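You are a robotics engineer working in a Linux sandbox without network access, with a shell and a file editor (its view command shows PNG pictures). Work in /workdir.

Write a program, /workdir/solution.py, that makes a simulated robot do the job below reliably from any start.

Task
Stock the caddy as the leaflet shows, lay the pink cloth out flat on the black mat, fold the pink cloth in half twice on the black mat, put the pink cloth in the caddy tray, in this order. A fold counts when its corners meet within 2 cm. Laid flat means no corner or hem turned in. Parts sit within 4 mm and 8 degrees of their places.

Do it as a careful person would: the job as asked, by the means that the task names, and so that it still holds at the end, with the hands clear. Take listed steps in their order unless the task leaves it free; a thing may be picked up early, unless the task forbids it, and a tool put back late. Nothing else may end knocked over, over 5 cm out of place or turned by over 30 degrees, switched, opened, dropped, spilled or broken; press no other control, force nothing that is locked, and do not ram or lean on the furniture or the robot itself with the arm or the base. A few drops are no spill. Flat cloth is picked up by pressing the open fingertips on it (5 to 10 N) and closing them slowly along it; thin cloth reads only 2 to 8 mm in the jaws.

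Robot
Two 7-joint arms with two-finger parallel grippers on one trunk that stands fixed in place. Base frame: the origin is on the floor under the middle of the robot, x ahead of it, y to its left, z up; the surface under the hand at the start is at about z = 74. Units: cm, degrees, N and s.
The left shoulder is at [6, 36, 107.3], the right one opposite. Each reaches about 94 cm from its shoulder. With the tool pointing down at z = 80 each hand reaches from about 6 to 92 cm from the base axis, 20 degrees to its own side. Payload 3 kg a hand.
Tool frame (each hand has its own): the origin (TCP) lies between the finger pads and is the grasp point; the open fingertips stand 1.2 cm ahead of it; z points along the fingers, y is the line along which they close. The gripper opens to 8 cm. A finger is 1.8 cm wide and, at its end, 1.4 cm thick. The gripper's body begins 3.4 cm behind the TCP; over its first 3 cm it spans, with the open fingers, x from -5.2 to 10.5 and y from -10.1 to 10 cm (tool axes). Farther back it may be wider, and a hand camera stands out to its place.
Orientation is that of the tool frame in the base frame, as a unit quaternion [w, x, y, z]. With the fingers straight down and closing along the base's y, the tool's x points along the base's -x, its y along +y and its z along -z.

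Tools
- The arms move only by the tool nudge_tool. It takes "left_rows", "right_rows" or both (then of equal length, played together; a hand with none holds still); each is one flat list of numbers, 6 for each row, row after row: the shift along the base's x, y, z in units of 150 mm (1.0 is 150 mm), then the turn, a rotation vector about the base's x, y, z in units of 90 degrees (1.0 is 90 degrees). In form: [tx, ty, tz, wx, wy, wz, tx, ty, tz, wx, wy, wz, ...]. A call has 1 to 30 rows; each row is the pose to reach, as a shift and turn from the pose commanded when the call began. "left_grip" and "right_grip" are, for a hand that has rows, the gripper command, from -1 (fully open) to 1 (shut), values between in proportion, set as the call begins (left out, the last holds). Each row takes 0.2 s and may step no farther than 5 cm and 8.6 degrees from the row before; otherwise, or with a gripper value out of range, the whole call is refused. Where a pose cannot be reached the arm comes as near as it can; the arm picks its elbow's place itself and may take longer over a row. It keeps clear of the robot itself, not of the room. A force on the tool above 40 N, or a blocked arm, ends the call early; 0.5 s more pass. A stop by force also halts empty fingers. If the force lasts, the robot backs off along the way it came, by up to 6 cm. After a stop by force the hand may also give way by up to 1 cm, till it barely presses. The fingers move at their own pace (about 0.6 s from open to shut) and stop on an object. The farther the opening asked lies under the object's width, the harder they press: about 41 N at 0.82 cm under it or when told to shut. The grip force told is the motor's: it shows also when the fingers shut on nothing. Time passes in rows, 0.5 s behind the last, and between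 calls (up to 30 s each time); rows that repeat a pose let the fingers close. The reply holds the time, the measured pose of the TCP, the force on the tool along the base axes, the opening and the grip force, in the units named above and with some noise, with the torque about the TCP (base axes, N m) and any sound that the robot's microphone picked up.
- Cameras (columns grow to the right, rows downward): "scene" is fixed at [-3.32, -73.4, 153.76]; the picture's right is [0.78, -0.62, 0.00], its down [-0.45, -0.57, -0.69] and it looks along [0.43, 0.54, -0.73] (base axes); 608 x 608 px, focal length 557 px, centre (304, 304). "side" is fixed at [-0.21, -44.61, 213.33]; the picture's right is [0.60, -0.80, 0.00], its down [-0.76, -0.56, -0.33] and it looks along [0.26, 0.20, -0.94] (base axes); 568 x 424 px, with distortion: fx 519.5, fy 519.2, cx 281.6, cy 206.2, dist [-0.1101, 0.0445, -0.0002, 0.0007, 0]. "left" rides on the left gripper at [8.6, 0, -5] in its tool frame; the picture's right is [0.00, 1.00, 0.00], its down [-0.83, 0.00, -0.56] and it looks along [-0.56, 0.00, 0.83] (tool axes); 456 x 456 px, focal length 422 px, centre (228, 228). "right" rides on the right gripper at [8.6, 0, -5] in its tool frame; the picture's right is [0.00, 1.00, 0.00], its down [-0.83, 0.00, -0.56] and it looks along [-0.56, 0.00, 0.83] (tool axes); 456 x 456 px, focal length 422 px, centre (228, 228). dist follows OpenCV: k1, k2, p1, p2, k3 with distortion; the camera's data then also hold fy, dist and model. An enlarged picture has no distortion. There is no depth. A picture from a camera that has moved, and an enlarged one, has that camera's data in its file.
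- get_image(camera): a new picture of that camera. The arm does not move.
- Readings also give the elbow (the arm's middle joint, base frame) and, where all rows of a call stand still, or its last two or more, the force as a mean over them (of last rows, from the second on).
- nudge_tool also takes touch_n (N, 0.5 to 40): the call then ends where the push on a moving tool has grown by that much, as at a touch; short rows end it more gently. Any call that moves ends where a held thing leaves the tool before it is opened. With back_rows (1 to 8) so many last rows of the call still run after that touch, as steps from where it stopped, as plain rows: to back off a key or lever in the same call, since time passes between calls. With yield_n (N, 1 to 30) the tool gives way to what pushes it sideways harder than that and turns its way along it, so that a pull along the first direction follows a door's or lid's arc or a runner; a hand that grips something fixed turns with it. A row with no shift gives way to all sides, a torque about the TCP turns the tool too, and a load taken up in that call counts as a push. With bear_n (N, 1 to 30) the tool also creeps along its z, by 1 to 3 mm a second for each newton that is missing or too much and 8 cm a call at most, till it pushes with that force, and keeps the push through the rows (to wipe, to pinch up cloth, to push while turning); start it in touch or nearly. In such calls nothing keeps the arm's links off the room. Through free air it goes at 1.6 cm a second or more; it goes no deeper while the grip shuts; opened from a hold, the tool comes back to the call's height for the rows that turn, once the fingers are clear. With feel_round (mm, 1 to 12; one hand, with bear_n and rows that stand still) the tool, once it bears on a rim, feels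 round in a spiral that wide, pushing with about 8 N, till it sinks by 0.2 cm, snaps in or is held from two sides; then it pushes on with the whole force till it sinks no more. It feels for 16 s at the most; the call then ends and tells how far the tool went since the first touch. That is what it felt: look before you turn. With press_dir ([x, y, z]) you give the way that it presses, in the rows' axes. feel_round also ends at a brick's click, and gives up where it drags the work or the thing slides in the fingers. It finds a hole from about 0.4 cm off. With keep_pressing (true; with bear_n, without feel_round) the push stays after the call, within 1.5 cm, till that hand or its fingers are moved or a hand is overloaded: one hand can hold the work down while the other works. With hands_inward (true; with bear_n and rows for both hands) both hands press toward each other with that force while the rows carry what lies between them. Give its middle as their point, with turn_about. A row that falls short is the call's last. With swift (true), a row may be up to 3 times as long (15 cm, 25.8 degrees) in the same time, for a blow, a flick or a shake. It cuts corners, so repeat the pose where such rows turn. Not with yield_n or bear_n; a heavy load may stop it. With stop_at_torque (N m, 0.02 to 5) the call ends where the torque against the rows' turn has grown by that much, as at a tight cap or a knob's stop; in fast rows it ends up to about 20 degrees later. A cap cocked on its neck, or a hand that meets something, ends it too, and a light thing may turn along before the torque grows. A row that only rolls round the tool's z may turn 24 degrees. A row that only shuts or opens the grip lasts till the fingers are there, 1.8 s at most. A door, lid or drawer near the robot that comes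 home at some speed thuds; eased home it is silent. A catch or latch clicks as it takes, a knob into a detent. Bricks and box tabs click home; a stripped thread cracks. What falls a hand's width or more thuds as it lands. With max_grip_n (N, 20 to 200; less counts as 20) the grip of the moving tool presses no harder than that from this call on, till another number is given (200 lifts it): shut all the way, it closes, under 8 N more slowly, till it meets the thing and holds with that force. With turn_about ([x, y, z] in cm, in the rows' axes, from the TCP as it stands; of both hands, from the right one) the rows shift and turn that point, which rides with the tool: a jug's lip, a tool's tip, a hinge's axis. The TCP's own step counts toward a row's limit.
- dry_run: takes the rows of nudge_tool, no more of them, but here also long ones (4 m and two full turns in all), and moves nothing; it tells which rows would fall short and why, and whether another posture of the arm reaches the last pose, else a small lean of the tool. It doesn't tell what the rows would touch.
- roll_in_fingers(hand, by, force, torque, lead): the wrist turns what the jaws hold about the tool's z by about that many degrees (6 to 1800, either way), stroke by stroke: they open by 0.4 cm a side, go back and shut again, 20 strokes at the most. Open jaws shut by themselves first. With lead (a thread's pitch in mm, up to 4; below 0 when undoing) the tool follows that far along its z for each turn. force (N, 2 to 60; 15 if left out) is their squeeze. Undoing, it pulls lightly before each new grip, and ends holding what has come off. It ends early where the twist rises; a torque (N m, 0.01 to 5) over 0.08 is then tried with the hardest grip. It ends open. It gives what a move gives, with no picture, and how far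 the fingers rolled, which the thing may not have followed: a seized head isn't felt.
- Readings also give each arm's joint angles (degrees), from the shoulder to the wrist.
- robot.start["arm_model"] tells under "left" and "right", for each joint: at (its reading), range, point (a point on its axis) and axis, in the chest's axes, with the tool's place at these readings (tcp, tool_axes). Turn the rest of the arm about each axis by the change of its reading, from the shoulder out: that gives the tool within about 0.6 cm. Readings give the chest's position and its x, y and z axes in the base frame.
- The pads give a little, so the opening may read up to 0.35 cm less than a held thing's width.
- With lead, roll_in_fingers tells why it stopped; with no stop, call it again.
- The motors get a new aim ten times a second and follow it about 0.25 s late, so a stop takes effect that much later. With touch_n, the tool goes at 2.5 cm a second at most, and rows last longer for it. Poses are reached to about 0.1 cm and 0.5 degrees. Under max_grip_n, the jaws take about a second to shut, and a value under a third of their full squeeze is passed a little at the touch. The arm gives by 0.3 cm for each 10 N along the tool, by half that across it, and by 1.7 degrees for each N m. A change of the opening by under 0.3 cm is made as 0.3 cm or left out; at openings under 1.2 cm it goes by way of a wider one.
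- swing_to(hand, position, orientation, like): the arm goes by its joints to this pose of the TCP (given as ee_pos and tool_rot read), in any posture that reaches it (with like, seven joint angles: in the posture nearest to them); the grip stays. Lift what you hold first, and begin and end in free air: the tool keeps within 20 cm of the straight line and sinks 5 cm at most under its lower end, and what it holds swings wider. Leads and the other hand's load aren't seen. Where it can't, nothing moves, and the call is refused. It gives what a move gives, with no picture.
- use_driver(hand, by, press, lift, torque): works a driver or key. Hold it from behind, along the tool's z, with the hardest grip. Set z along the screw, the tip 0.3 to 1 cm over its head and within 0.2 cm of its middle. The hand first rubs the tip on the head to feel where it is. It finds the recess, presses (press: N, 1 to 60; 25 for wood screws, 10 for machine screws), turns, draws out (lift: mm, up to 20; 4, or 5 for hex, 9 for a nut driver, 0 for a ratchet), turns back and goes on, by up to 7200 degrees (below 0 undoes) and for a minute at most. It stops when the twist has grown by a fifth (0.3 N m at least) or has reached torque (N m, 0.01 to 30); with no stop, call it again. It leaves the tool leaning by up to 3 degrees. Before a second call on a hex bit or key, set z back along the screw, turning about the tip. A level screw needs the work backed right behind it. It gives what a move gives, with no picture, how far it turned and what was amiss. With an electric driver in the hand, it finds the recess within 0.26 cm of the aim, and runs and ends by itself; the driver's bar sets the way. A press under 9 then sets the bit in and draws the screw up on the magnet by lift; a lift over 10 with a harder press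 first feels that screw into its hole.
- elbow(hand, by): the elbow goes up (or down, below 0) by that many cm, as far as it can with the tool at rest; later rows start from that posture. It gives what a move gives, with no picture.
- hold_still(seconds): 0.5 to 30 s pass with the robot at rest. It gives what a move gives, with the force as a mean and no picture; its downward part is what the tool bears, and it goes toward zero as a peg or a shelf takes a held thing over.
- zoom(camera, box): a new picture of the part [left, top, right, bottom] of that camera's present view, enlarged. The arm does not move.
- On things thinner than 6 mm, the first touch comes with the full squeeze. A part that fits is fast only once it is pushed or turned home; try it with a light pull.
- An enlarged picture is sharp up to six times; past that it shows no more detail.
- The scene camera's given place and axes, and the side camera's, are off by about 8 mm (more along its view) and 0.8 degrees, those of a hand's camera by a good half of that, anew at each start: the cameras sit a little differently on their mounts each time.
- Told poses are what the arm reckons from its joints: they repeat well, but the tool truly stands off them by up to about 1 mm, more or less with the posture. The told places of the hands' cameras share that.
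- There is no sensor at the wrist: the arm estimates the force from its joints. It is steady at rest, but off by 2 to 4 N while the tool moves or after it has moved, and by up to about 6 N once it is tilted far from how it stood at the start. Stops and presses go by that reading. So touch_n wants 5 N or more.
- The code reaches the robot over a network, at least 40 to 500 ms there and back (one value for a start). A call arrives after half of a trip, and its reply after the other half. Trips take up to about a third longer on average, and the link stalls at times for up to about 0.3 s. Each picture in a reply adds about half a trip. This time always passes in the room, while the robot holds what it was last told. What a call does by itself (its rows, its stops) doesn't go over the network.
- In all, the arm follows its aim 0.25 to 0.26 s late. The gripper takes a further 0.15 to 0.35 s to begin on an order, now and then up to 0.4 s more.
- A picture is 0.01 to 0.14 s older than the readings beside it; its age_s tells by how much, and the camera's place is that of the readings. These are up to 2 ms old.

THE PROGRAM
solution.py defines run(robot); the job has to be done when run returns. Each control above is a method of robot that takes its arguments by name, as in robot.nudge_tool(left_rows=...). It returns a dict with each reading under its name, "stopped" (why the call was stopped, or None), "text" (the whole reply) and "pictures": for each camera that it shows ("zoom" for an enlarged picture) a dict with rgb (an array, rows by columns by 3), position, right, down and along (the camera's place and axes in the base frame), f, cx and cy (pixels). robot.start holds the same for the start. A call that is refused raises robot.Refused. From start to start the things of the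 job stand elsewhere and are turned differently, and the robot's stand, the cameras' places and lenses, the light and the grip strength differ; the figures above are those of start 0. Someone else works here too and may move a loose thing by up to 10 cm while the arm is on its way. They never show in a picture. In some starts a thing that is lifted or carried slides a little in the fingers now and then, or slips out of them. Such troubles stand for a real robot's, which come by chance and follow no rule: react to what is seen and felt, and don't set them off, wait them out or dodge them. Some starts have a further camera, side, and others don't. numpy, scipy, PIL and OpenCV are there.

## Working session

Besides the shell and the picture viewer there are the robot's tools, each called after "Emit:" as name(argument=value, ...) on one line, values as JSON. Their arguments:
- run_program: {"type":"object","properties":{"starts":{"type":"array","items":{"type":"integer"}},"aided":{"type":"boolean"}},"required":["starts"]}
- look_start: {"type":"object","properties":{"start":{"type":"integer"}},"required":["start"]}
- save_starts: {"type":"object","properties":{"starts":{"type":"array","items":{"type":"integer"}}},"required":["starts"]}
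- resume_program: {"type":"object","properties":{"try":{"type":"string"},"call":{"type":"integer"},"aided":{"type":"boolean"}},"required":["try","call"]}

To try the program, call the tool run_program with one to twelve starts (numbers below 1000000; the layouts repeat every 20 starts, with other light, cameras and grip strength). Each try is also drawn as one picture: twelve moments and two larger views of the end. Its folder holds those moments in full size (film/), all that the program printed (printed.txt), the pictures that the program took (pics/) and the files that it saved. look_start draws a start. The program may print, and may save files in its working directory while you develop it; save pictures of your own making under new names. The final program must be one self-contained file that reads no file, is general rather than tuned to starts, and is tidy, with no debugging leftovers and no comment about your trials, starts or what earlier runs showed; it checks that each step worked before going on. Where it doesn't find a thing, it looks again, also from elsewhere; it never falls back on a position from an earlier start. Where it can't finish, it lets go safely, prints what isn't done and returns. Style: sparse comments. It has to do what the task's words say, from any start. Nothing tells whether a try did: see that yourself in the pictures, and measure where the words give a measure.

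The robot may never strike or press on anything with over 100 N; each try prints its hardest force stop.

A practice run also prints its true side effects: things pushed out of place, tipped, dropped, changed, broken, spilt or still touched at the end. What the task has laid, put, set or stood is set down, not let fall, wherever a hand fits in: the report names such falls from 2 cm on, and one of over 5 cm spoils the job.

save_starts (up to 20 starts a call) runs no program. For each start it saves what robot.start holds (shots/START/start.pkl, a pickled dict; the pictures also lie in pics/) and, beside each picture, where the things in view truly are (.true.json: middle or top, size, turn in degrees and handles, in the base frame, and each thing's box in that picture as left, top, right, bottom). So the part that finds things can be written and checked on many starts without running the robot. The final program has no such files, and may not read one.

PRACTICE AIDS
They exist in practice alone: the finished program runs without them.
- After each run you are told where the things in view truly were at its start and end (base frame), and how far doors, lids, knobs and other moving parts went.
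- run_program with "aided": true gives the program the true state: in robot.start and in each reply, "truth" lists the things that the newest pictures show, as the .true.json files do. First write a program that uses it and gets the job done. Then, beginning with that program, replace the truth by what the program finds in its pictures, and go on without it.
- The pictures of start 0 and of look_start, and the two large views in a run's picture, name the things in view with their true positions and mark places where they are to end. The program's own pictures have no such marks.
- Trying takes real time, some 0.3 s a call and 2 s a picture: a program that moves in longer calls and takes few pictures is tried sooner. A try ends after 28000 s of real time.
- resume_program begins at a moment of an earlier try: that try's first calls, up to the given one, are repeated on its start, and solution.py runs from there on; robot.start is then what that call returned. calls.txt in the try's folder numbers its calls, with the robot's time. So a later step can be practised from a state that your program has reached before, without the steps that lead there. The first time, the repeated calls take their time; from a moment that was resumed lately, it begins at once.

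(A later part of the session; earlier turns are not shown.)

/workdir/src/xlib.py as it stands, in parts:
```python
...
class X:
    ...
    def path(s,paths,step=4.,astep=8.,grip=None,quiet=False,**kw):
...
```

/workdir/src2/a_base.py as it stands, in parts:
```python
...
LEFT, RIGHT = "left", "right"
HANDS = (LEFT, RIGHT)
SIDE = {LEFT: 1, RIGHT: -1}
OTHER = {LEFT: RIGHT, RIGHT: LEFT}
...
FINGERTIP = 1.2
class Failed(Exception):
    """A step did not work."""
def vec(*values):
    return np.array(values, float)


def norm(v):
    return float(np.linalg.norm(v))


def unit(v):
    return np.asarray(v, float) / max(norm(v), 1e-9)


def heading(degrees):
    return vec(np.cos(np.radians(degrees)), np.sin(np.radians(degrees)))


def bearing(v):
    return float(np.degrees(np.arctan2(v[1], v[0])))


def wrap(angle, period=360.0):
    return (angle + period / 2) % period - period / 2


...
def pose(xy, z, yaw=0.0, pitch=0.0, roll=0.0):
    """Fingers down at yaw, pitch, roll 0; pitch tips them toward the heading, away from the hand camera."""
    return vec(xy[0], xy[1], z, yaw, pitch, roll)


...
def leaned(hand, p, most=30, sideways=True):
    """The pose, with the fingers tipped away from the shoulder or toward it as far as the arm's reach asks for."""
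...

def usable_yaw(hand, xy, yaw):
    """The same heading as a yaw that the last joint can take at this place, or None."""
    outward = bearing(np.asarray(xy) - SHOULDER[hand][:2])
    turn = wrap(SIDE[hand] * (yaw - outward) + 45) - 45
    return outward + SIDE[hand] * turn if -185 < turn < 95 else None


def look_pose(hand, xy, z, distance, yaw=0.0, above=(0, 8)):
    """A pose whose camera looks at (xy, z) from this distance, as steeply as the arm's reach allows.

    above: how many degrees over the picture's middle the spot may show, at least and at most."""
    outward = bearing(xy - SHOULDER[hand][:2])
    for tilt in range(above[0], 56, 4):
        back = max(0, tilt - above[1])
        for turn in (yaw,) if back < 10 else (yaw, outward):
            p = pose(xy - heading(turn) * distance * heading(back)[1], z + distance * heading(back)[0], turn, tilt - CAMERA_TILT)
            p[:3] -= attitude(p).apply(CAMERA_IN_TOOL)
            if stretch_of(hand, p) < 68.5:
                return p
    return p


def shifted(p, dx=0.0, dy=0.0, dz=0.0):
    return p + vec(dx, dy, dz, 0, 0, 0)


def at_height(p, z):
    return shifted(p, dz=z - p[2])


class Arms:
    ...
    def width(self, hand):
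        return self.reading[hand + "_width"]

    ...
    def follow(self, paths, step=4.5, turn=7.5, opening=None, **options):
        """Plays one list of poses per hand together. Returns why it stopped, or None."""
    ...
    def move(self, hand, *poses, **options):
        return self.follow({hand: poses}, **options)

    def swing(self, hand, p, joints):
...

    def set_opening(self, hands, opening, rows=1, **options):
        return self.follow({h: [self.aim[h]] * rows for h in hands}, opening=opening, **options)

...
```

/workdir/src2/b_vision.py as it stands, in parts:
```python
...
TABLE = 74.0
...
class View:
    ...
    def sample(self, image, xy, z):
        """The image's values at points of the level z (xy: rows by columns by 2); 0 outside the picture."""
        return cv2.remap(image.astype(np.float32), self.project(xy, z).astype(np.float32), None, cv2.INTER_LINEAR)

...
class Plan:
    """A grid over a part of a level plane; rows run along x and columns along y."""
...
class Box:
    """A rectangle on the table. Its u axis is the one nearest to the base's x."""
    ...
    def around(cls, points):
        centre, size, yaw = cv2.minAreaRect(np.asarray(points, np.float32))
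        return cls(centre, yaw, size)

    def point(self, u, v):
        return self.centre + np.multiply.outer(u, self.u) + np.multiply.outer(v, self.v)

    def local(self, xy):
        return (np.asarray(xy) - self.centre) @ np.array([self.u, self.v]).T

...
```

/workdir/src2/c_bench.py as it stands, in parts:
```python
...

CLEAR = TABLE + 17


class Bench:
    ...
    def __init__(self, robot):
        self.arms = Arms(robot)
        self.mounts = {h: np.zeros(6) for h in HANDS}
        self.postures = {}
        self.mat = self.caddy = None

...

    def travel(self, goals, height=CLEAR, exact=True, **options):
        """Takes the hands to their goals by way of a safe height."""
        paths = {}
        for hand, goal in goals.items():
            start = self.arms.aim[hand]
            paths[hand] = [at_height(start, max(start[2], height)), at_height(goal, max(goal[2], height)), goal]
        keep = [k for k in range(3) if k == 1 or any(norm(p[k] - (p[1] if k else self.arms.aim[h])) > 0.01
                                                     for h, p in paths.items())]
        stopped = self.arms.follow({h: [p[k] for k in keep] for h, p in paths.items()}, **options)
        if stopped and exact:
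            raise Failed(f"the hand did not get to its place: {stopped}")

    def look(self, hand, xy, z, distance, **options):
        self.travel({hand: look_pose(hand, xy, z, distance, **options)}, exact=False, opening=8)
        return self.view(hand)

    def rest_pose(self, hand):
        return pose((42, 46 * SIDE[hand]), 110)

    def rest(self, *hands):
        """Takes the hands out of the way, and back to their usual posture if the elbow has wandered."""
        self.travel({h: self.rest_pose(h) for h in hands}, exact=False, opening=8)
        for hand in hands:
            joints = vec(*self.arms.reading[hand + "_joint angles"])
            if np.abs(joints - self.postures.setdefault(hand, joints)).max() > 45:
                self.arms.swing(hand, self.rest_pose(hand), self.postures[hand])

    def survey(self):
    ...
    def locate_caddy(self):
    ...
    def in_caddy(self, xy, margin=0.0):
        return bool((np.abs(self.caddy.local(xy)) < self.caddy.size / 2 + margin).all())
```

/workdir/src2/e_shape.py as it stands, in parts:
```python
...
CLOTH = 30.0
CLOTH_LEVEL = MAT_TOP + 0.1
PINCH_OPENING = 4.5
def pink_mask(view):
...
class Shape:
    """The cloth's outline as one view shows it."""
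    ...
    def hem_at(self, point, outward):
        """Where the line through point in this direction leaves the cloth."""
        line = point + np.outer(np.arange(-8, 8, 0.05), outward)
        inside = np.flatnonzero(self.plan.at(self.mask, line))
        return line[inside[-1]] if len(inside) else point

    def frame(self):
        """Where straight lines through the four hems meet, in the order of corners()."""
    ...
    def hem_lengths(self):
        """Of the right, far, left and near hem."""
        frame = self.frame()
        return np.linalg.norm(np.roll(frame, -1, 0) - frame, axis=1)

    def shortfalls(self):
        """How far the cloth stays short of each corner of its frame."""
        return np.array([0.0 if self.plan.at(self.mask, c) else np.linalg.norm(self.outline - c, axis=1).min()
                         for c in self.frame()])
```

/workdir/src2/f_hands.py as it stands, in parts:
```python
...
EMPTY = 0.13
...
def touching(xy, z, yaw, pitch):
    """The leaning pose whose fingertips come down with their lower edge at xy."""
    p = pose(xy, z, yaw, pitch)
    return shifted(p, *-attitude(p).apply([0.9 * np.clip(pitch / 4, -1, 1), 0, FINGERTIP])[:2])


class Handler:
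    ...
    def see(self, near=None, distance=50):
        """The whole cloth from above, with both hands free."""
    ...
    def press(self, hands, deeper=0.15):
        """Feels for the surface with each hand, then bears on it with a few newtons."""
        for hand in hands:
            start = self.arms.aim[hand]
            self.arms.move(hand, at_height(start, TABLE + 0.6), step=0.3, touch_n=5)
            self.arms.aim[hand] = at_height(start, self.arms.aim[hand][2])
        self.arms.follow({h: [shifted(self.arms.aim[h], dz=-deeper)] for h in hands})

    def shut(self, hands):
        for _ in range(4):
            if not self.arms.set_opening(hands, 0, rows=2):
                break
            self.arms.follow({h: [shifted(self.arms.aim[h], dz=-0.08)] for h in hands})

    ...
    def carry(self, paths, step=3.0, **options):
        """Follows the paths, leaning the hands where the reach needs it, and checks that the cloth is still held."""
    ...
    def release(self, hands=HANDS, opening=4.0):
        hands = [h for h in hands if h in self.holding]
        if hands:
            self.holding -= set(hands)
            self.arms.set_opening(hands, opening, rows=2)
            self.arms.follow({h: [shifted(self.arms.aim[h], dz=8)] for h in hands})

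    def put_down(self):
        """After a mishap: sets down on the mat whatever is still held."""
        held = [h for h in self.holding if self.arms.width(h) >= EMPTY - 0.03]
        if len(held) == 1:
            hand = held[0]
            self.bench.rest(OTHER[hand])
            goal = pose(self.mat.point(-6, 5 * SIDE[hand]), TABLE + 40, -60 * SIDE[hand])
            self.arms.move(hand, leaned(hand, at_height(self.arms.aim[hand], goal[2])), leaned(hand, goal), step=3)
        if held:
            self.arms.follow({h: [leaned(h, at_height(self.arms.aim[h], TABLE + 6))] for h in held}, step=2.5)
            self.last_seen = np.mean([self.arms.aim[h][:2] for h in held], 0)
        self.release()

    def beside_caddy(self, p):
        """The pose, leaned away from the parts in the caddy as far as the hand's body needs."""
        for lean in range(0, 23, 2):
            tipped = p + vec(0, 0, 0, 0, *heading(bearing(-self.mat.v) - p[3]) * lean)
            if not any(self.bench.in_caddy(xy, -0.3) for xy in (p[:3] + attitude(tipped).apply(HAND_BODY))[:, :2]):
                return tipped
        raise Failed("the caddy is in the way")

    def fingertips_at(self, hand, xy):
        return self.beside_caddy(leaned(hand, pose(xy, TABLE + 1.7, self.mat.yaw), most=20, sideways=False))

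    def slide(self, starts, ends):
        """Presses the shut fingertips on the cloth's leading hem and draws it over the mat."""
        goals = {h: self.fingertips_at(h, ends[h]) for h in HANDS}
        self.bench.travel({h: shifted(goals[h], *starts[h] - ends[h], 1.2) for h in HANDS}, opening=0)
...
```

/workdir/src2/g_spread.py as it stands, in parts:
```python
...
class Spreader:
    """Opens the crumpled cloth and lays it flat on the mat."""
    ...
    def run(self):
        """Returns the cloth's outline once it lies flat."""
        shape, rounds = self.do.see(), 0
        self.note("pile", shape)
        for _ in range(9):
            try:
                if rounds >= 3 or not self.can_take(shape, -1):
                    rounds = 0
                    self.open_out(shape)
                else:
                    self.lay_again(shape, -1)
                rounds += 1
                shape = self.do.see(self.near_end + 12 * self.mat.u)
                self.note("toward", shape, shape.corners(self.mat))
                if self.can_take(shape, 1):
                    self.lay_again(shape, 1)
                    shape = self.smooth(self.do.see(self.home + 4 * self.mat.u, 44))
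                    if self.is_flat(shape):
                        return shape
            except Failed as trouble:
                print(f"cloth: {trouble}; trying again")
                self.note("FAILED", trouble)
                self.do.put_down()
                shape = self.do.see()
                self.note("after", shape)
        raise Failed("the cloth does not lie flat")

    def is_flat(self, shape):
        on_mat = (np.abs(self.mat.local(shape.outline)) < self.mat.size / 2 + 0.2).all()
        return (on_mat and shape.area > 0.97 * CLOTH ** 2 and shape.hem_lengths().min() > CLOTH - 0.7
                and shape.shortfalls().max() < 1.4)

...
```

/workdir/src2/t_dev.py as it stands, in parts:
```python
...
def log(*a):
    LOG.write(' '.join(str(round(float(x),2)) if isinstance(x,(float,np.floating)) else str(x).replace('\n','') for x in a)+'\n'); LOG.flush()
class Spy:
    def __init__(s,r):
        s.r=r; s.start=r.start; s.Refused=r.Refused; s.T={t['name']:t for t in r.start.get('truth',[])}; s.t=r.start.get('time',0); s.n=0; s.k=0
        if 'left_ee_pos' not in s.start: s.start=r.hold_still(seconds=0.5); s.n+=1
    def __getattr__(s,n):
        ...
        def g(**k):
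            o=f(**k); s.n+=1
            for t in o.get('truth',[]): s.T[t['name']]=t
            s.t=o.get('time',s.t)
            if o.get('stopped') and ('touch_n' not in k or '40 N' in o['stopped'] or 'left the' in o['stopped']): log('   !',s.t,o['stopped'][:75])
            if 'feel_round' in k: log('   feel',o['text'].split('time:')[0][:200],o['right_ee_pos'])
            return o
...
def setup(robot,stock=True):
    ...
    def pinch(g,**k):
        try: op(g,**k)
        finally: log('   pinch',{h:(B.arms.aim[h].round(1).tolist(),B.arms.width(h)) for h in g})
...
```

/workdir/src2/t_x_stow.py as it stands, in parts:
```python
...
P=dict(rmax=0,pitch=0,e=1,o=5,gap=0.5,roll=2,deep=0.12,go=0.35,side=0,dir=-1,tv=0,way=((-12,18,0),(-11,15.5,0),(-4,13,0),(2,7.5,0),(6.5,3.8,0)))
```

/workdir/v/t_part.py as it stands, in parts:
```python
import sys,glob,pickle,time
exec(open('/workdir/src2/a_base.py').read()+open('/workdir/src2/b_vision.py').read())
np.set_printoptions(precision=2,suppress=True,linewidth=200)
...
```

```bash
cd /workdir; grep -c swing_to runs/063*/calls.txt | tr '\n' ' '; cat runs/059_start0/printed.txt runs/059_start14/printed.txt runs/043_start5/printed.txt | cut -c1-200
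python3 - <<'E'
import re
p='/workdir/src2/a_base.py'; s=open(p).read()
s=s.replace('''    def set_opening(self''','''    def raise_elbow(self, hand):
        try:
            self.reading = self.robot.elbow(hand=hand, by=20)
        except self.robot.Refused as refusal:
            print(f"the {hand} elbow stays where it is: {refusal}")

    def set_opening(self''')
a=s.index('def usable_yaw'); b=s.index('def look_pose')
s=s[:a]+s[b:]
open(p,'w').write(s)

p='/workdir/src2/c_bench.py'; s=open(p).read()
s=s.replace('''CLEAR = TABLE + 17
''','''CLEAR = TABLE + 17
REST_JOINTS = vec(-15, -32, 0, 148, 0, 65, -15)
''')
s=s.replace("        self.postures = {}\n","")
a=s.index('    def travel('); b=s.index('    def look(')
s=s[:a]+'''    def travel(self, goals, height=CLEAR, exact=True, **options):
        """Takes the hands to their goals by way of a safe height."""
        for last_try in (False, True):
            paths = {}
            for hand, goal in goals.items():
                start = self.arms.aim[hand]
                paths[hand] = [at_height(start, max(start[2], height)), at_height(goal, max(goal[2], height)), goal]
            keep = [k for k in range(3) if k == 1 or any(norm(p[k] - (p[1] if k else self.arms.aim[h])) > 0.01
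                                                         for h, p in paths.items())]
            stopped = self.arms.follow({h: [p[k] for k in keep] for h, p in paths.items()}, **options)
            if stopped != "out of reach" or last_try:
                break
            for hand in HANDS:
                self.arms.raise_elbow(hand)
        if stopped and exact:
            raise Failed(f"the hand did not get to its place: {stopped}")

'''+s[b:]
s=s.replace('''            joints = vec(*self.arms.reading[hand + "_joint angles"])
            if np.abs(joints - self.postures.setdefault(hand, joints)).max() > 45:
                self.arms.swing(hand, self.rest_pose(hand), self.postures[hand])
''','''            if np.abs(self.arms.reading[hand + "_joint angles"] - REST_JOINTS).max() > 15:
                self.arms.swing(hand, self.rest_pose(hand), REST_JOINTS)
''')
open(p,'w').write(s)

p='/workdir/src2/f_hands.py'; s=open(p).read()
a=s.index('    def put_down('); b=s.index('    def beside_caddy(')
s=s[:a]+'''    def put_down(self):
        """After a mishap: sets down on the mat whatever is still held."""
        held = [h for h in self.holding if self.arms.width(h) >= EMPTY - 0.03]
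        if len(held) == 1:
            hand = held[0]
            self.release([OTHER[hand]])
            self.bench.rest(OTHER[hand])
            goal = pose(self.mat.point(-6, 5), TABLE + 48, -60 * SIDE[hand])
            self.arms.move(hand, leaned(hand, at_height(self.arms.aim[hand], goal[2])), leaned(hand, goal), step=3)
        if held:
            self.arms.follow({h: [leaned(h, at_height(self.arms.aim[h], TABLE + 6))] for h in held}, step=2.5)
            self.last_seen = np.mean([self.arms.aim[h][:2] for h in held], 0)
        self.release()

    def fetch(self, shape):
        """Brings the cloth back to the mat from the tray or from beside the caddy."""
        self.bench.locate_caddy()
        tray = self.bench.tray()
        spots = shape.plan.xy[shape.depth > min(2.5, 0.8 * shape.depth.max())][::7]
        free = [xy for xy in spots if (np.abs(tray.local(xy)) < (4, 5)).all() or not self.bench.in_caddy(xy, 6)]
        if not free:
            raise Failed("the cloth lies where the fingers cannot take it")
        spot = min(free, key=lambda xy: norm(xy - tray.centre))
        self.pinch({RIGHT: leaned(RIGHT, pose(spot, TABLE + 2, tray.yaw + 90), most=16, sideways=False)}, height=TABLE + 8)
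        self.put_down()

'''+s[b:]
open(p,'w').write(s)

p='/workdir/src2/c_bench.py'; s=open(p).read()
s+='''
    def tray(self):
        return Box(self.caddy.point(0, -2.7), self.caddy.yaw, (18.6, 18.6))
'''
open(p,'w').write(s)

p='/workdir/src2/g_spread.py'; s=open(p).read()
s=s.replace("shape.area > 0.97 * CLOTH ** 2 and shape.hem_lengths().min() > CLOTH - 0.7","shape.area > 0.955 * CLOTH ** 2 and shape.hem_lengths().min() > CLOTH - 1")
s=s.replace('''            try:
                if rounds >= 3 or''','''            try:
                if self.mat.local(shape.centre)[1] < -20:
                    self.do.fetch(shape)
                    shape = self.do.see()
                if rounds >= 3 or''')
open(p,'w').write(s)
E
cat > src2/h_fold.py <<'E'


# ---------------------------------------------------------------- folding and stowing

# While a hanging fold is drawn out: the hands' distance from where they start, and their height over the table.
FOLD_WAY = ((0, 20.0), (0, 16.8), (5, 15.0), (10, 11.0), (16, 5.5), (20, 3.5))
FOLD_END = 2.7
# The hand's way into the tray: its distance past the tray's middle, and its height over the table.
STOW_WAY = ((-12, 16.0), (-10, 13.0), (-4, 10.5), (1, 6.5), (3.5, 3.8))
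SCOOP_OPENING = 6.5


class Folder:
    """Folds by pinching both ends of the fold line, lifting till the halves hang together, and drawing them out."""

    def __init__(self, handler, home):
        self.do, self.arms, self.mat, self.home = handler, handler.arms, handler.mat, home
        self.bench = handler.bench
        self.P = dict(inset=0.5, pitch=10)

    def note(self, *what):
        pass

    def draw_out(self, start, end, thickness=0.0):
        """Lays down what hangs between the hands, the point between them going from start to end."""
        held = {h: self.arms.aim[h] for h in HANDS}
        direction, span = unit(end - start), held[LEFT][:2] - held[RIGHT][:2]
        across = vec(-direction[1], direction[0])
        across *= np.sign(across @ span)
        turn = wrap(bearing(across) - bearing(span))
        way = [(start + run * direction, z) for run, z in FOLD_WAY] + [(end, FOLD_END)]
        paths = {h: [shifted(p, dz=9)] + [pose(xy + SIDE[h] * across * norm(span) / 2, TABLE + z + thickness, p[3] + turn, p[4])
                                          for xy, z in way] for h, p in held.items()}
        self.do.carry({h: path[:2] for h, path in paths.items()}, step=2.0)
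        self.do.carry({h: path[2:] for h, path in paths.items()}, step=1.5)
        self.do.release()

    def fold_first(self, shape):
        near_right, far_right, far_left, near_left = shape.frame()
        ends = {-1: (near_left + near_right) / 2, 1: (far_left + far_right) / 2}
        line = unit(ends[1] - ends[-1])
        far = LEFT if shape.centre[1] > 0 else RIGHT
        grips = {}
        for hand, side in ((OTHER[far], -1), (far, 1)):
            spot = ends[side] - side * 1.3 * line
            worst = pose(spot - SIDE[hand] * 8 * self.mat.v, TABLE + 2, bearing(line))
            grips[hand] = touching(spot, 0, bearing(line), 15 if side < 0 else leaned(hand, worst, 16, False)[4])
        self.bench.rest(*HANDS)
        self.do.pinch(grips)
        self.draw_out(self.home + 15 * self.mat.v, self.home - 6.5 * self.mat.v)
        shape = self.do.see(self.home, 42)
        self.note("fold1", shape, shape.frame(), shape.hem_lengths(), shape.shortfalls())
        if not shape.fills(CLOTH, CLOTH / 2, (1.5, 1.0)):
            raise Failed("the corners of the first fold do not meet")
        return shape

    def lower_hem(self, near, outward):
        """Where the lower layer ends, as the left hand's camera shows it between the fingers."""
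        view, steps = self.bench.view(LEFT), np.arange(-3, 4, 0.03)
        xy = near + np.outer(np.arange(-4, 4.1, 0.4), (-outward[1], outward[0]))[:, None] + np.outer(steps, outward)
        cloth = view.sample(pink_mask(view), xy, CLOTH_LEVEL) > 0.5
        ends = [steps[np.flatnonzero(line)[-1]] for line in cloth if line.any() and not line[-1]]
        self.note("beak", view, np.array(ends))
        if len(ends) < 6:
            raise Failed("the folded cloth is not where it was")
        return near + np.percentile(ends, 60) * outward

    def take_both_layers(self, fold, yaw):
        """A pinch takes only the layer that it bears on, so the right hand lifts the upper one while the left goes in."""
        out = heading(yaw)
        self.do.pinch({RIGHT: touching(fold + self.P["inset"] * out, 0, yaw, self.P["pitch"])}, opening=5, lift=0.1)
        held = self.arms.aim[RIGHT]
        for overlap in (0.8, 1.1, 1.4):
            self.bench.travel({LEFT: pose(fold + 17.5 * out, TABLE + 3.5, yaw - 180, 6)}, opening=PINCH_OPENING)
            self.do.carry({RIGHT: [pose(held, held[2] + 2, yaw, 22)]}, step=1.0)
            outside = pose(self.lower_hem(fold + 13.5 * out, out) + 1.6 * out, TABLE + 2.6, yaw - 180)
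            self.arms.move(LEFT, outside)
            self.do.press([LEFT], -0.6)
            outside[2] = self.arms.aim[LEFT][2] - 0.25
            self.arms.move(LEFT, outside, shifted(outside, *-(0.7 + overlap) * out), step=0.4)
            self.note("inside", self.bench.view(LEFT))
            self.do.press([LEFT])
            self.do.carry({RIGHT: [pose(held, held[2] + 0.1, yaw, 10)]}, step=1.0)
            self.do.shut([LEFT])
            self.arms.move(LEFT, shifted(self.arms.aim[LEFT], dz=0.9))
            self.note("level", self.bench.view(LEFT), self.arms.width(LEFT), self.arms.width(RIGHT))
            if self.arms.width(LEFT) >= EMPTY:
                self.do.holding.add(LEFT)
                z = self.arms.aim[LEFT][2] + 1.1
                self.do.carry({LEFT: [at_height(self.arms.aim[LEFT], z)], RIGHT: [pose(held, held[2] + 2, yaw, 10)]}, step=1.0)
                return
            self.arms.move(LEFT, shifted(self.arms.aim[LEFT], *5 * out, 1))
        raise Failed("the fingers did not get hold of the hems")

    def fold_second(self, shape):
        near_right, far_right, far_left, near_left = frame = shape.frame()
        yaw = bearing(far_right - near_right + far_left - near_left) + 90
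        self.bench.rest(*HANDS)
        self.take_both_layers(shape.hem_at(frame.mean(0) - 7.5 * heading(yaw), -heading(yaw)), yaw)
        x = self.mat.centre[0]
        end = self.mat.point(max(-15, 37 - x), 1.8)
        self.draw_out(self.mat.point(min(12, 77 - x), 1.8), end, 0.2)
        shape = self.do.see(end + 6.5 * self.mat.u, 30)
        self.note("fold2", shape, shape.frame(), shape.hem_lengths(), shape.shortfalls())
        if not shape.fills(CLOTH / 2, CLOTH / 2, (1.6, 1.6)):
            raise Failed("the corners of the second fold do not meet")
        return shape

    def scoop(self, hem, yaw):
        """Takes all four hems: one finger slides under them along the mat while the other comes over the cloth."""
        def low_tip(opening, roll):
            return heading(roll) @ (FINGERTIP, opening / 2 + 1.4)

        inward = heading(yaw + 180)
        self.bench.travel({RIGHT: pose(hem + (SCOOP_OPENING / 2 - 0.5) * inward, TABLE + 4, yaw + 90, 0, 4)}, opening=SCOOP_OPENING)
        self.do.press([RIGHT], 0.12)
        start = self.arms.aim[RIGHT]
        for opening in np.arange(SCOOP_OPENING - 0.7, 0.7, -0.7):
            roll = min(4 * (SCOOP_OPENING + 1.4) / (opening + 1.4), 8)
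            z = start[2] + low_tip(opening, roll) - low_tip(SCOOP_OPENING, 4)
            self.arms.move(RIGHT, pose(start[:2] + (SCOOP_OPENING - opening) / 2 * inward, z, yaw + 90, 0, roll), opening=opening)
        self.do.shut([RIGHT])
        self.do.holding.add(RIGHT)
        held = self.arms.aim[RIGHT]
        self.note("scooped", self.arms.width(RIGHT))
        self.do.carry({RIGHT: [shifted(held, *run * inward, rise) for run, rise in ((2, 5), (7, 11), (11, 17), (11, 26))]}, step=1.8)

    def hangs_folded(self):
        """Had a layer been missed, the cloth would have come open and still reach the mat."""
        under = self.arms.aim[RIGHT][:2]
        self.bench.travel({LEFT: pose(under + 26 * self.mat.v, TABLE + 20, self.mat.yaw - 90, 20)}, opening=8)
        view = self.bench.view(LEFT)
        pink = view.sample(pink_mask(view), Plan(under, 6, 0.2).xy, CLOTH_LEVEL).mean()
        self.note("hang", view, pink)
        self.bench.rest(LEFT)
        return pink < 0.03

    def stow(self, shape):
        self.bench.locate_caddy()
        tray, box = self.bench.tray(), Box.around(shape.outline)
        self.scoop(shape.hem_at(box.point(box.size[0] / 2, 1), box.u), box.yaw)
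        if not self.hangs_folded():
            raise Failed("the cloth came open as it was lifted")
        way = [pose(tray.point(run, 0), TABLE + z, tray.yaw + 90) for run, z in STOW_WAY]
        self.do.carry({RIGHT: [at_height(self.arms.aim[RIGHT], TABLE + 31), at_height(way[0], TABLE + 31), way[0]]}, step=2.0)
        self.do.carry({RIGHT: way}, step=1.5)
        self.do.release(opening=3)
        self.do.last_seen = tray.centre
        shape = Shape(self.bench.look(RIGHT, tray.centre, TABLE, 32), TABLE + 1.2)
        if shape.area < 15:
            raise Failed("the cloth is not in the tray")
        self.note("tray", shape, shape.frame(), shape.hem_lengths(), tray.local(shape.frame()))
        if not shape.fills(CLOTH / 2, CLOTH / 2, (2.0, 2.0)) or np.abs(tray.local(shape.outline)).max() > tray.size[0] / 2 + 0.6:
            raise Failed("the cloth does not lie folded in the tray")
E
cat >> src2/e_shape.py <<'E'

    def fills(self, length, width, tolerances):
        """Whether the cloth makes a rectangle of this length (along x) and width."""
        errors = np.abs(self.hem_lengths() - (length, width, length, width))
        return bool((errors < np.tile(tolerances, 2)).all() and abs(self.area / (length * width) - 1) < 0.12)
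E
cat > src2/t_run.py <<'E'
VARS=[{},dict(inset=0.3,pitch=13),dict(inset=0.1,pitch=16)]
def run(robot):
    try:
        R,B,H=setup(robot,STOCK)
        S=Spreader(H); S.note=R.note; F=Folder(H,S.home); F.note=R.note
        k=int(abs(B.mounts[LEFT][3])*1000)%len(VARS); F.P.update(VARS[k]); log('VAR',k,VARS[k])
        for _ in range(2):
            sh=S.run()
            try:
                F.stow(F.fold_second(F.fold_first(sh))); log('DONE',R.t); break
            except Failed as e:
                log('FAILED',e); H.put_down()
        B.rest(*HANDS)
    except Failed as e: print('FAILED',e); log('FAILED',e)
STOCK=False
E
python3 - <<'E'
p='/workdir/src2/t_dev.py'; s=open(p).read()
s=s.replace("            if 'feel_round' in k:","            if n in('swing_to','elbow'): log('   ~',s.t,n,k['hand'],np.round(s.j.get(k['hand']+'_joint angles',0)).tolist(),np.round(o[k['hand']+'_joint angles']).tolist())\n            if 'left_elbow' in o: s.j=o\n            if 'feel_round' in k:")
s=s.replace("s.n=0; s.k=0","s.n=0; s.k=0; s.j={}")
open(p,'w').write(s)
E
./mk2.sh
```

```text
runs/063_start0/calls.txt:0 runs/063_start1/calls.txt:1 runs/063_start11/calls.txt:0 runs/063_start12/calls.txt:0 runs/063_start13/calls.txt:0 runs/063_start14/calls.txt:0 runs/063_start16/calls.txt:1 runs/063_start2/calls.txt:1 runs/063_start3/calls.txt:1 runs/063_start5/calls.txt:1 runs/063_start6/calls.txt:1 runs/063_start9/calls.txt:0 glue stick: the hand did not get to its place: stopped in row 4 (right hand): the held thing left the tool; the commanded pose is now the measured one; trying again
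cloth: the fingers did not get hold of the cloth; trying again
spray bottle: it slipped out of the fingers; trying again
FAILED no end of the cloth is in reach
```

Emit:
run_program(starts=[0,1,2,3,5,6,11,12,13,14,16,18], aided=true)

```text
start 0: the program ran to its end; ended at 374 s after 179 calls; force stops 0; side effects: none; picture: runs/075_start0/film.png
truly, at the start (base frame, cm): spray bottle middle [41.8, -59.6, 79.7], turned 163.0 degrees; glue stick middle [34.1, -53.5, 78.6], turned 84.0 degrees; oil dropper middle [36.2, -37.7, 78.4], turned -85.0 degrees; tube of nozzle needles middle [34.7, -31.7, 78.3], turned -90.0 degrees; pink cloth middle [56.8, 28.4, 76.0], its own corners [[45.3, 24.0, 74.1], [56.9, 26.7, 74.1], [64.9, 39.3, 74.1], [56.2, 21.8, 74.1]], 25% lying open; black mat top [48.2, -8.0, 74.3], turned -90.0 degrees; caddy tray top [49.7, -44.5, 74.7], turned -90.0 degrees; leaflet middle [81.2, -15.0, 87.3], turned -97.0 degrees; cleaning caddy middle [49.7, -41.8, 75.6], turned -90.0 degrees
truly, at the end (base frame, cm): spray bottle middle [41.8, -59.6, 79.7], turned 163.0 degrees; glue stick middle [34.1, -53.5, 78.6], turned 84.0 degrees; oil dropper middle [36.2, -37.7, 78.4], turned -85.0 degrees; tube of nozzle needles middle [34.7, -31.7, 78.3], turned -90.0 degrees; pink cloth middle [49.7, -45.3, 75.7], its own corners [[56.6, -39.0, 74.8], [45.7, -38.1, 74.8], [57.8, -38.9, 75.8], [57.6, -39.8, 74.8]], 24% lying open; black mat top [48.2, -8.0, 74.3], turned -90.0 degrees; caddy tray top [49.7, -44.5, 74.7], turned -90.0 degrees; cleaning caddy middle [49.7, -41.8, 75.6], turned -90.0 degrees

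start 1: the program ran to its end; ended at 857 s after 384 calls; force stops 1, the hardest at 40 N; side effects: none; picture: runs/075_start1/film.png
truly, at the start (base frame, cm): spray bottle middle [42.7, -55.5, 79.7], turned 18.0 degrees; glue stick middle [39.0, -36.9, 78.6], turned -156.0 degrees; oil dropper middle [43.9, -47.3, 78.4], turned -82.0 degrees; tube of nozzle needles middle [41.3, -31.5, 78.3], turned -119.0 degrees; pink cloth middle [59.4, 19.9, 75.9], its own corners [[48.9, 15.7, 74.1], [59.9, 17.3, 74.1], [67.9, 30.9, 74.1], [60.0, 13.3, 74.1]], 22% lying open; black mat top [58.2, -8.0, 74.3], turned -90.0 degrees; caddy tray top [59.7, -44.5, 74.7], turned -90.0 degrees; cleaning caddy middle [59.7, -41.8, 75.6], turned -90.0 degrees
truly, at the end (base frame, cm): spray bottle middle [42.7, -55.5, 79.7], turned 18.0 degrees; glue stick middle [39.0, -36.9, 78.6], turned -156.0 degrees; oil dropper middle [43.9, -47.3, 78.4], turned -82.0 degrees; tube of nozzle needles middle [41.3, -31.5, 78.3], turned -119.0 degrees; pink cloth middle [49.2, -6.4, 75.0], its own corners [[54.5, 1.3, 74.5], [53.1, 1.7, 74.4], [54.8, 1.6, 74.8], [58.0, -0.6, 74.6]], 27% lying open; black mat top [58.2, -8.0, 74.3], turned -90.0 degrees; caddy tray top [59.7, -44.5, 74.7], turned -90.0 degrees; cleaning caddy middle [59.7, -41.8, 75.6], turned -90.0 degrees

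start 2: the program ran to its end; ended at 695 s after 332 calls; force stops 0; side effects: none; picture: runs/075_start2/film.png
truly, at the start (base frame, cm): spray bottle middle [43.7, -34.7, 79.7], turned -29.0 degrees; glue stick middle [48.9, -42.6, 78.6], turned -119.0 degrees; oil dropper middle [48.1, -23.4, 78.4], turned -109.0 degrees; tube of nozzle needles middle [48.7, -19.3, 78.3], turned -123.0 degrees; pink cloth middle [69.0, 41.4, 76.0], its own corners [[58.5, 37.6, 74.1], [68.9, 40.3, 74.1], [74.7, 50.8, 74.1], [71.0, 33.1, 74.3]], 20% lying open; black mat top [63.2, 7.0, 74.3], turned -90.0 degrees; caddy tray top [64.7, -29.5, 74.7], turned -90.0 degrees; cleaning caddy middle [64.7, -26.8, 75.6], turned -90.0 degrees
truly, at the end (base frame, cm): spray bottle middle [43.7, -34.7, 79.7], turned -29.0 degrees; glue stick middle [48.9, -42.6, 78.6], turned -119.0 degrees; oil dropper middle [48.1, -23.4, 78.4], turned -109.0 degrees; tube of nozzle needles middle [48.7, -19.3, 78.3], turned -123.0 degrees; pink cloth middle [65.3, -30.3, 75.3], its own corners [[71.4, -23.2, 75.2], [71.2, -23.7, 76.2], [71.8, -23.9, 76.0], [72.1, -24.4, 77.2]], 25% lying open; black mat top [63.2, 7.0, 74.3], turned -90.0 degrees; caddy tray top [64.7, -29.5, 74.7], turned -90.0 degrees

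start 3: the program ran to its end; ended at 897 s after 426 calls; force stops 3, the hardest at 40 N; side effects: none; picture: runs/075_start3/film.png
truly, at the start (base frame, cm): spray bottle middle [52.5, -43.5, 79.7], turned -147.0 degrees; glue stick middle [48.6, -15.5, 78.6], turned 16.0 degrees; oil dropper middle [53.5, -19.9, 78.4], turned -100.0 degrees; tube of nozzle needles middle [57.2, -13.7, 78.3], turned -99.0 degrees; pink cloth middle [67.2, 41.3, 76.0], its own corners [[57.6, 41.5, 74.4], [68.0, 41.2, 74.1], [75.9, 51.1, 74.2], [61.8, 36.9, 74.1]], 21% lying open; black mat top [68.2, 12.0, 74.3], turned -90.0 degrees; caddy tray top [69.7, -24.5, 74.7], turned -90.0 degrees; cleaning caddy middle [69.7, -21.8, 75.6], turned -90.0 degrees
truly, at the end (base frame, cm): spray bottle middle [52.5, -43.5, 79.7], turned -147.0 degrees; glue stick middle [48.6, -15.5, 78.6], turned 16.0 degrees; oil dropper middle [53.5, -19.9, 78.4], turned -100.0 degrees; tube of nozzle needles middle [57.2, -13.7, 78.3], turned -99.0 degrees; pink cloth middle [59.7, 12.4, 75.2], its own corners [[70.2, 14.2, 74.4], [55.9, 16.6, 74.6], [66.2, 21.2, 74.5], [69.9, 14.0, 75.7]], 29% lying open; black mat top [68.2, 12.0, 74.3], turned -90.0 degrees; caddy tray top [69.7, -24.5, 74.7], turned -90.0 degrees
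cloth: stopped in row 2 (right hand): the force on the tool passed its limit at 40 N (the readings are from after the stop); the commanded pose is now the measured one; trying again

start 5: the program ran to its end; ended at 822 s after 369 calls; force stops 0; side effects: none; picture: runs/075_start5/film.png
truly, at the start (base frame, cm): spray bottle middle [42.3, -40.8, 79.7], turned -155.0 degrees; glue stick middle [36.9, -26.8, 78.6], turned 97.0 degrees; oil dropper middle [34.4, -11.1, 78.4], turned -117.0 degrees; tube of nozzle needles middle [40.9, -14.7, 78.3], turned -114.0 degrees; pink cloth middle [55.7, 44.9, 76.2], its own corners [[45.7, 39.8, 74.1], [56.1, 42.7, 74.1], [61.4, 56.4, 74.1], [56.1, 37.4, 74.1]], 20% lying open; black mat top [53.2, 17.0, 74.3], turned -90.0 degrees; caddy tray top [54.7, -19.5, 74.7], turned -90.0 degrees; cleaning caddy middle [54.7, -16.8, 75.6], turned -90.0 degrees; test cube middle [92.1, -31.7, 75.5], turned -81.0 degrees; leaflet middle [87.1, 12.9, 87.3], turned -94.0 degrees
truly, at the end (base frame, cm): spray bottle middle [42.3, -40.8, 79.7], turned -155.0 degrees; glue stick middle [36.9, -26.8, 78.6], turned 97.0 degrees; oil dropper middle [34.4, -11.1, 78.4], turned -117.0 degrees; tube of nozzle needles middle [40.9, -14.7, 78.3], turned -114.0 degrees; pink cloth middle [43.9, 18.4, 74.9], its own corners [[50.0, 26.3, 75.3], [51.2, 24.6, 74.4], [51.4, 24.6, 74.5], [49.0, 26.5, 75.2]], 25% lying open; black mat top [53.2, 17.0, 74.3], turned -90.0 degrees; caddy tray top [54.7, -19.5, 74.7], turned -90.0 degrees
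cloth: the fingers did not get hold of the cloth; trying again

start 6: the program ran to its end; ended at 448 s after 201 calls; force stops 0; side effects: none; picture: runs/075_start6/film.png
truly, at the start (base frame, cm): spray bottle middle [46.5, -42.9, 79.7], turned 93.0 degrees; glue stick middle [41.1, -42.9, 78.6], turned 26.0 degrees; oil dropper middle [44.0, -52.7, 78.4], turned -79.0 degrees; tube of nozzle needles middle [39.2, -36.5, 78.3], turned -99.0 degrees; pink cloth middle [64.7, 13.4, 76.0], its own corners [[52.3, 13.3, 74.3], [62.7, 14.1, 74.1], [76.5, 22.4, 74.3], [61.3, 7.2, 74.9]], 20% lying open; black mat top [58.2, -13.0, 74.3], turned -90.0 degrees; caddy tray top [59.7, -49.5, 74.7], turned -90.0 degrees; cleaning caddy middle [59.7, -46.8, 75.6], turned -90.0 degrees
truly, at the end (base frame, cm): spray bottle middle [46.5, -42.9, 79.7], turned 93.0 degrees; glue stick middle [41.1, -42.9, 78.6], turned 26.0 degrees; oil dropper middle [44.0, -52.7, 78.4], turned -79.0 degrees; tube of nozzle needles middle [39.2, -36.5, 78.3], turned -99.0 degrees; pink cloth middle [61.0, -50.1, 75.4], its own corners [[68.0, -44.4, 74.8], [68.4, -44.0, 74.8], [68.1, -43.6, 75.3], [66.7, -43.8, 75.1]], 25% lying open; black mat top [58.2, -13.0, 74.3], turned -90.0 degrees; caddy tray top [59.7, -49.5, 74.7], turned -90.0 degrees; cleaning caddy middle [59.7, -46.8, 75.6], turned -90.0 degrees

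start 11: the program ran to its end; ended at 517 s after 240 calls; force stops 1, the hardest at 40 N; side effects: none; picture: runs/075_start11/film.png
truly, at the start (base frame, cm): spray bottle middle [47.2, -54.5, 79.7], turned 123.0 degrees; glue stick middle [40.1, -34.3, 78.6], turned 67.0 degrees; oil dropper middle [36.5, -39.6, 78.4], turned -80.0 degrees; tube of nozzle needles middle [33.7, -28.3, 78.3], turned -66.0 degrees; pink cloth middle [59.3, 31.3, 76.0], its own corners [[51.3, 24.6, 74.1], [60.2, 30.2, 74.1], [62.4, 41.1, 74.4], [62.1, 25.2, 74.1]], 19% lying open; black mat top [53.2, -3.0, 74.3], turned -90.0 degrees; caddy tray top [54.7, -39.5, 74.7], turned -90.0 degrees; cleaning caddy middle [54.7, -36.8, 75.6], turned -90.0 degrees
truly, at the end (base frame, cm): spray bottle middle [47.2, -54.5, 79.7], turned 123.0 degrees; glue stick middle [40.1, -34.3, 78.6], turned 67.0 degrees; oil dropper middle [36.5, -39.6, 78.4], turned -80.0 degrees; tube of nozzle needles middle [33.7, -28.3, 78.3], turned -66.0 degrees; pink cloth middle [55.8, -39.9, 75.5], its own corners [[62.4, -34.6, 74.8], [63.6, -34.5, 74.8], [63.2, -33.8, 75.5], [61.6, -33.4, 74.8]], 25% lying open; black mat top [53.2, -3.0, 74.3], turned -90.0 degrees; caddy tray top [54.7, -39.5, 74.7], turned -90.0 degrees; cleaning caddy middle [54.7, -36.8, 75.6], turned -90.0 degrees

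start 12: the program ran to its end; ended at 1191 s after 474 calls; force stops 2, the hardest at 40 N; side effects: none; picture: runs/075_start12/film.png
truly, at the start (base frame, cm): spray bottle middle [38.2, -64.5, 79.7], turned 146.0 degrees; glue stick middle [40.2, -55.0, 78.6], turned -172.0 degrees; oil dropper middle [35.8, -53.4, 78.4], turned -114.0 degrees; tube of nozzle needles middle [36.5, -49.0, 78.3], turned -74.0 degrees; pink cloth middle [60.9, 9.3, 76.1], its own corners [[51.3, 3.4, 74.1], [61.1, 7.6, 74.1], [67.9, 20.8, 74.1], [62.4, 3.5, 74.1]], 21% lying open; black mat top [53.2, -23.0, 74.3], turned -90.0 degrees; caddy tray top [54.7, -59.5, 74.7], turned -90.0 degrees; cleaning caddy middle [54.7, -56.8, 75.6], turned -90.0 degrees; leaflet middle [87.8, -26.2, 87.3], turned -78.0 degrees
truly, at the end (base frame, cm): spray bottle middle [38.2, -64.5, 79.7], turned 146.0 degrees; glue stick middle [40.2, -55.0, 78.6], turned -172.0 degrees; oil dropper middle [35.8, -53.4, 78.4], turned -114.0 degrees; tube of nozzle needles middle [36.5, -49.0, 78.3], turned -74.0 degrees; pink cloth middle [51.4, -22.0, 74.9], its own corners [[59.8, -15.5, 75.4], [59.9, -15.7, 74.5], [58.4, -16.0, 74.4], [56.0, -15.2, 74.7]], 27% lying open; black mat top [53.2, -23.0, 74.3], turned -90.0 degrees; caddy tray top [54.7, -59.5, 74.7], turned -90.0 degrees; cleaning caddy middle [54.7, -56.8, 75.6], turned -90.0 degrees
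cloth: two opposite corners were not found; trying again

start 13: the program ran to its end; ended at 564 s after 242 calls; force stops 0; side effects: none; picture: runs/075_start13/film.png
truly, at the start (base frame, cm): spray bottle middle [44.6, -65.2, 79.7], turned 99.0 degrees; glue stick middle [38.2, -45.1, 78.6], turned -99.0 degrees; oil dropper middle [37.7, -54.0, 78.4], turned -73.0 degrees; tube of nozzle needles middle [37.0, -39.6, 78.3], turned -63.0 degrees; pink cloth middle [55.7, 14.3, 76.0], its own corners [[43.8, 9.2, 74.1], [55.5, 14.1, 74.1], [62.5, 25.5, 74.1], [55.2, 8.0, 74.1]], 26% lying open; black mat top [53.2, -13.0, 74.3], turned -90.0 degrees; caddy tray top [54.7, -49.5, 74.7], turned -90.0 degrees; cleaning caddy middle [54.7, -46.8, 75.6], turned -90.0 degrees
truly, at the end (base frame, cm): spray bottle middle [44.6, -65.2, 79.7], turned 99.0 degrees; glue stick middle [38.2, -45.1, 78.6], turned -99.0 degrees; oil dropper middle [37.7, -54.0, 78.4], turned -73.0 degrees; tube of nozzle needles middle [37.0, -39.6, 78.3], turned -63.0 degrees; pink cloth middle [47.6, -11.7, 74.8], its own corners [[55.0, -4.9, 74.7], [53.9, -4.8, 74.8], [55.4, -5.6, 76.2], [55.2, -5.9, 75.9]], 27% lying open; black mat top [53.2, -13.0, 74.3], turned -90.0 degrees; caddy tray top [54.7, -49.5, 74.7], turned -90.0 degrees; cleaning caddy middle [54.7, -46.8, 75.6], turned -90.0 degrees

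start 14: the program ran to its end; ended at 964 s after 412 calls; force stops 0; side effects: none; picture: runs/075_start14/film.png
truly, at the start (base frame, cm): spray bottle middle [46.0, -56.9, 79.7], turned 147.0 degrees; glue stick middle [51.5, -30.4, 78.6], turned -95.0 degrees; oil dropper middle [48.3, -36.9, 78.4], turned -120.0 degrees; tube of nozzle needles middle [52.0, -35.7, 78.3], turned -94.0 degrees; pink cloth middle [69.0, 18.8, 75.9], its own corners [[57.8, 15.3, 74.1], [68.0, 19.2, 74.1], [77.3, 29.7, 74.2], [70.7, 10.1, 74.1]], 27% lying open; black mat top [63.2, -8.0, 74.3], turned -90.0 degrees; caddy tray top [64.7, -44.5, 74.7], turned -90.0 degrees; cleaning caddy middle [64.7, -41.8, 75.6], turned -90.0 degrees
truly, at the end (base frame, cm): spray bottle middle [46.0, -56.9, 79.7], turned 147.0 degrees; glue stick middle [51.5, -30.4, 78.6], turned -95.0 degrees; oil dropper middle [48.3, -36.9, 78.4], turned -120.0 degrees; tube of nozzle needles middle [52.0, -35.7, 78.3], turned -94.0 degrees; pink cloth middle [65.4, -45.1, 75.4], its own corners [[72.9, -38.8, 75.8], [71.7, -39.7, 76.4], [71.8, -38.7, 74.8], [70.7, -38.6, 75.8]], 25% lying open; black mat top [63.2, -8.0, 74.3], turned -90.0 degrees; caddy tray top [64.7, -44.5, 74.7], turned -90.0 degrees; cleaning caddy middle [64.7, -41.8, 75.6], turned -90.0 degrees

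start 16: the program ran to its end; ended at 983 s after 455 calls; force stops 0; side effects: none; picture: runs/075_start16/film.png
truly, at the start (base frame, cm): spray bottle middle [49.7, -51.0, 79.7], turned -4.0 degrees; glue stick middle [46.1, -28.6, 78.6], turned 166.0 degrees; oil dropper middle [46.8, -40.4, 78.4], turned -85.0 degrees; tube of nozzle needles middle [39.5, -24.8, 78.3], turned -68.0 degrees; pink cloth middle [58.8, 36.7, 76.3], its own corners [[47.7, 38.5, 74.5], [59.0, 37.0, 74.1], [67.2, 46.2, 74.1], [51.9, 34.9, 78.5]], 20% lying open; black mat top [58.2, 2.0, 74.3], turned -90.0 degrees; caddy tray top [59.7, -34.5, 74.7], turned -90.0 degrees; cleaning caddy middle [59.7, -31.8, 75.6], turned -90.0 degrees
truly, at the end (base frame, cm): spray bottle middle [49.7, -51.0, 79.7], turned -4.0 degrees; glue stick middle [46.1, -28.6, 78.6], turned 166.0 degrees; oil dropper middle [46.3, -40.9, 76.4], turned -98.0 degrees; tube of nozzle needles middle [39.5, -24.8, 78.3], turned -68.0 degrees; pink cloth middle [50.4, 2.3, 75.3], its own corners [[59.8, 4.5, 74.7], [61.0, 2.8, 74.5], [56.4, 10.4, 75.7], [54.3, 9.3, 74.9]], 29% lying open; black mat top [58.2, 2.0, 74.3], turned -90.0 degrees; caddy tray top [59.7, -34.5, 74.7], turned -90.0 degrees; cleaning caddy middle [59.7, -31.8, 75.6], turned -90.0 degrees
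cloth: the fingers did not get hold of the cloth; trying again

start 18: the program ran to its end; ended at 822 s after 400 calls; force stops 1, the hardest at 40 N; side effects: none; picture: runs/075_start18/film.png
truly, at the start (base frame, cm): spray bottle middle [48.9, -60.4, 79.7], turned -49.0 degrees; glue stick middle [44.5, -31.7, 78.6], turned 13.0 degrees; oil dropper middle [49.1, -30.9, 78.4], turned -88.0 degrees; tube of nozzle needles middle [44.0, -26.9, 78.3], turned -82.0 degrees; pink cloth middle [72.9, 22.7, 75.9], its own corners [[62.1, 22.3, 74.1], [71.5, 23.8, 74.1], [84.8, 30.8, 75.4], [69.7, 15.6, 74.1]], 24% lying open; black mat top [63.2, -3.0, 74.3], turned -90.0 degrees; caddy tray top [64.7, -39.5, 74.7], turned -90.0 degrees; cleaning caddy middle [64.7, -36.8, 75.6], turned -90.0 degrees
truly, at the end (base frame, cm): spray bottle middle [48.9, -60.4, 79.7], turned -49.0 degrees; glue stick middle [44.5, -31.7, 78.6], turned 13.0 degrees; oil dropper middle [49.1, -30.9, 78.4], turned -88.0 degrees; tube of nozzle needles middle [44.0, -26.9, 78.3], turned -82.0 degrees; pink cloth middle [65.6, -39.9, 75.4], its own corners [[72.7, -33.6, 74.9], [71.8, -33.7, 74.8], [71.6, -33.7, 75.0], [71.9, -33.1, 75.2]], 24% lying open; black mat top [63.2, -3.0, 74.3], turned -90.0 degrees; caddy tray top [64.7, -39.5, 74.7], turned -90.0 degrees; cleaning caddy middle [64.7, -36.8, 75.6], turned -90.0 degrees
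```

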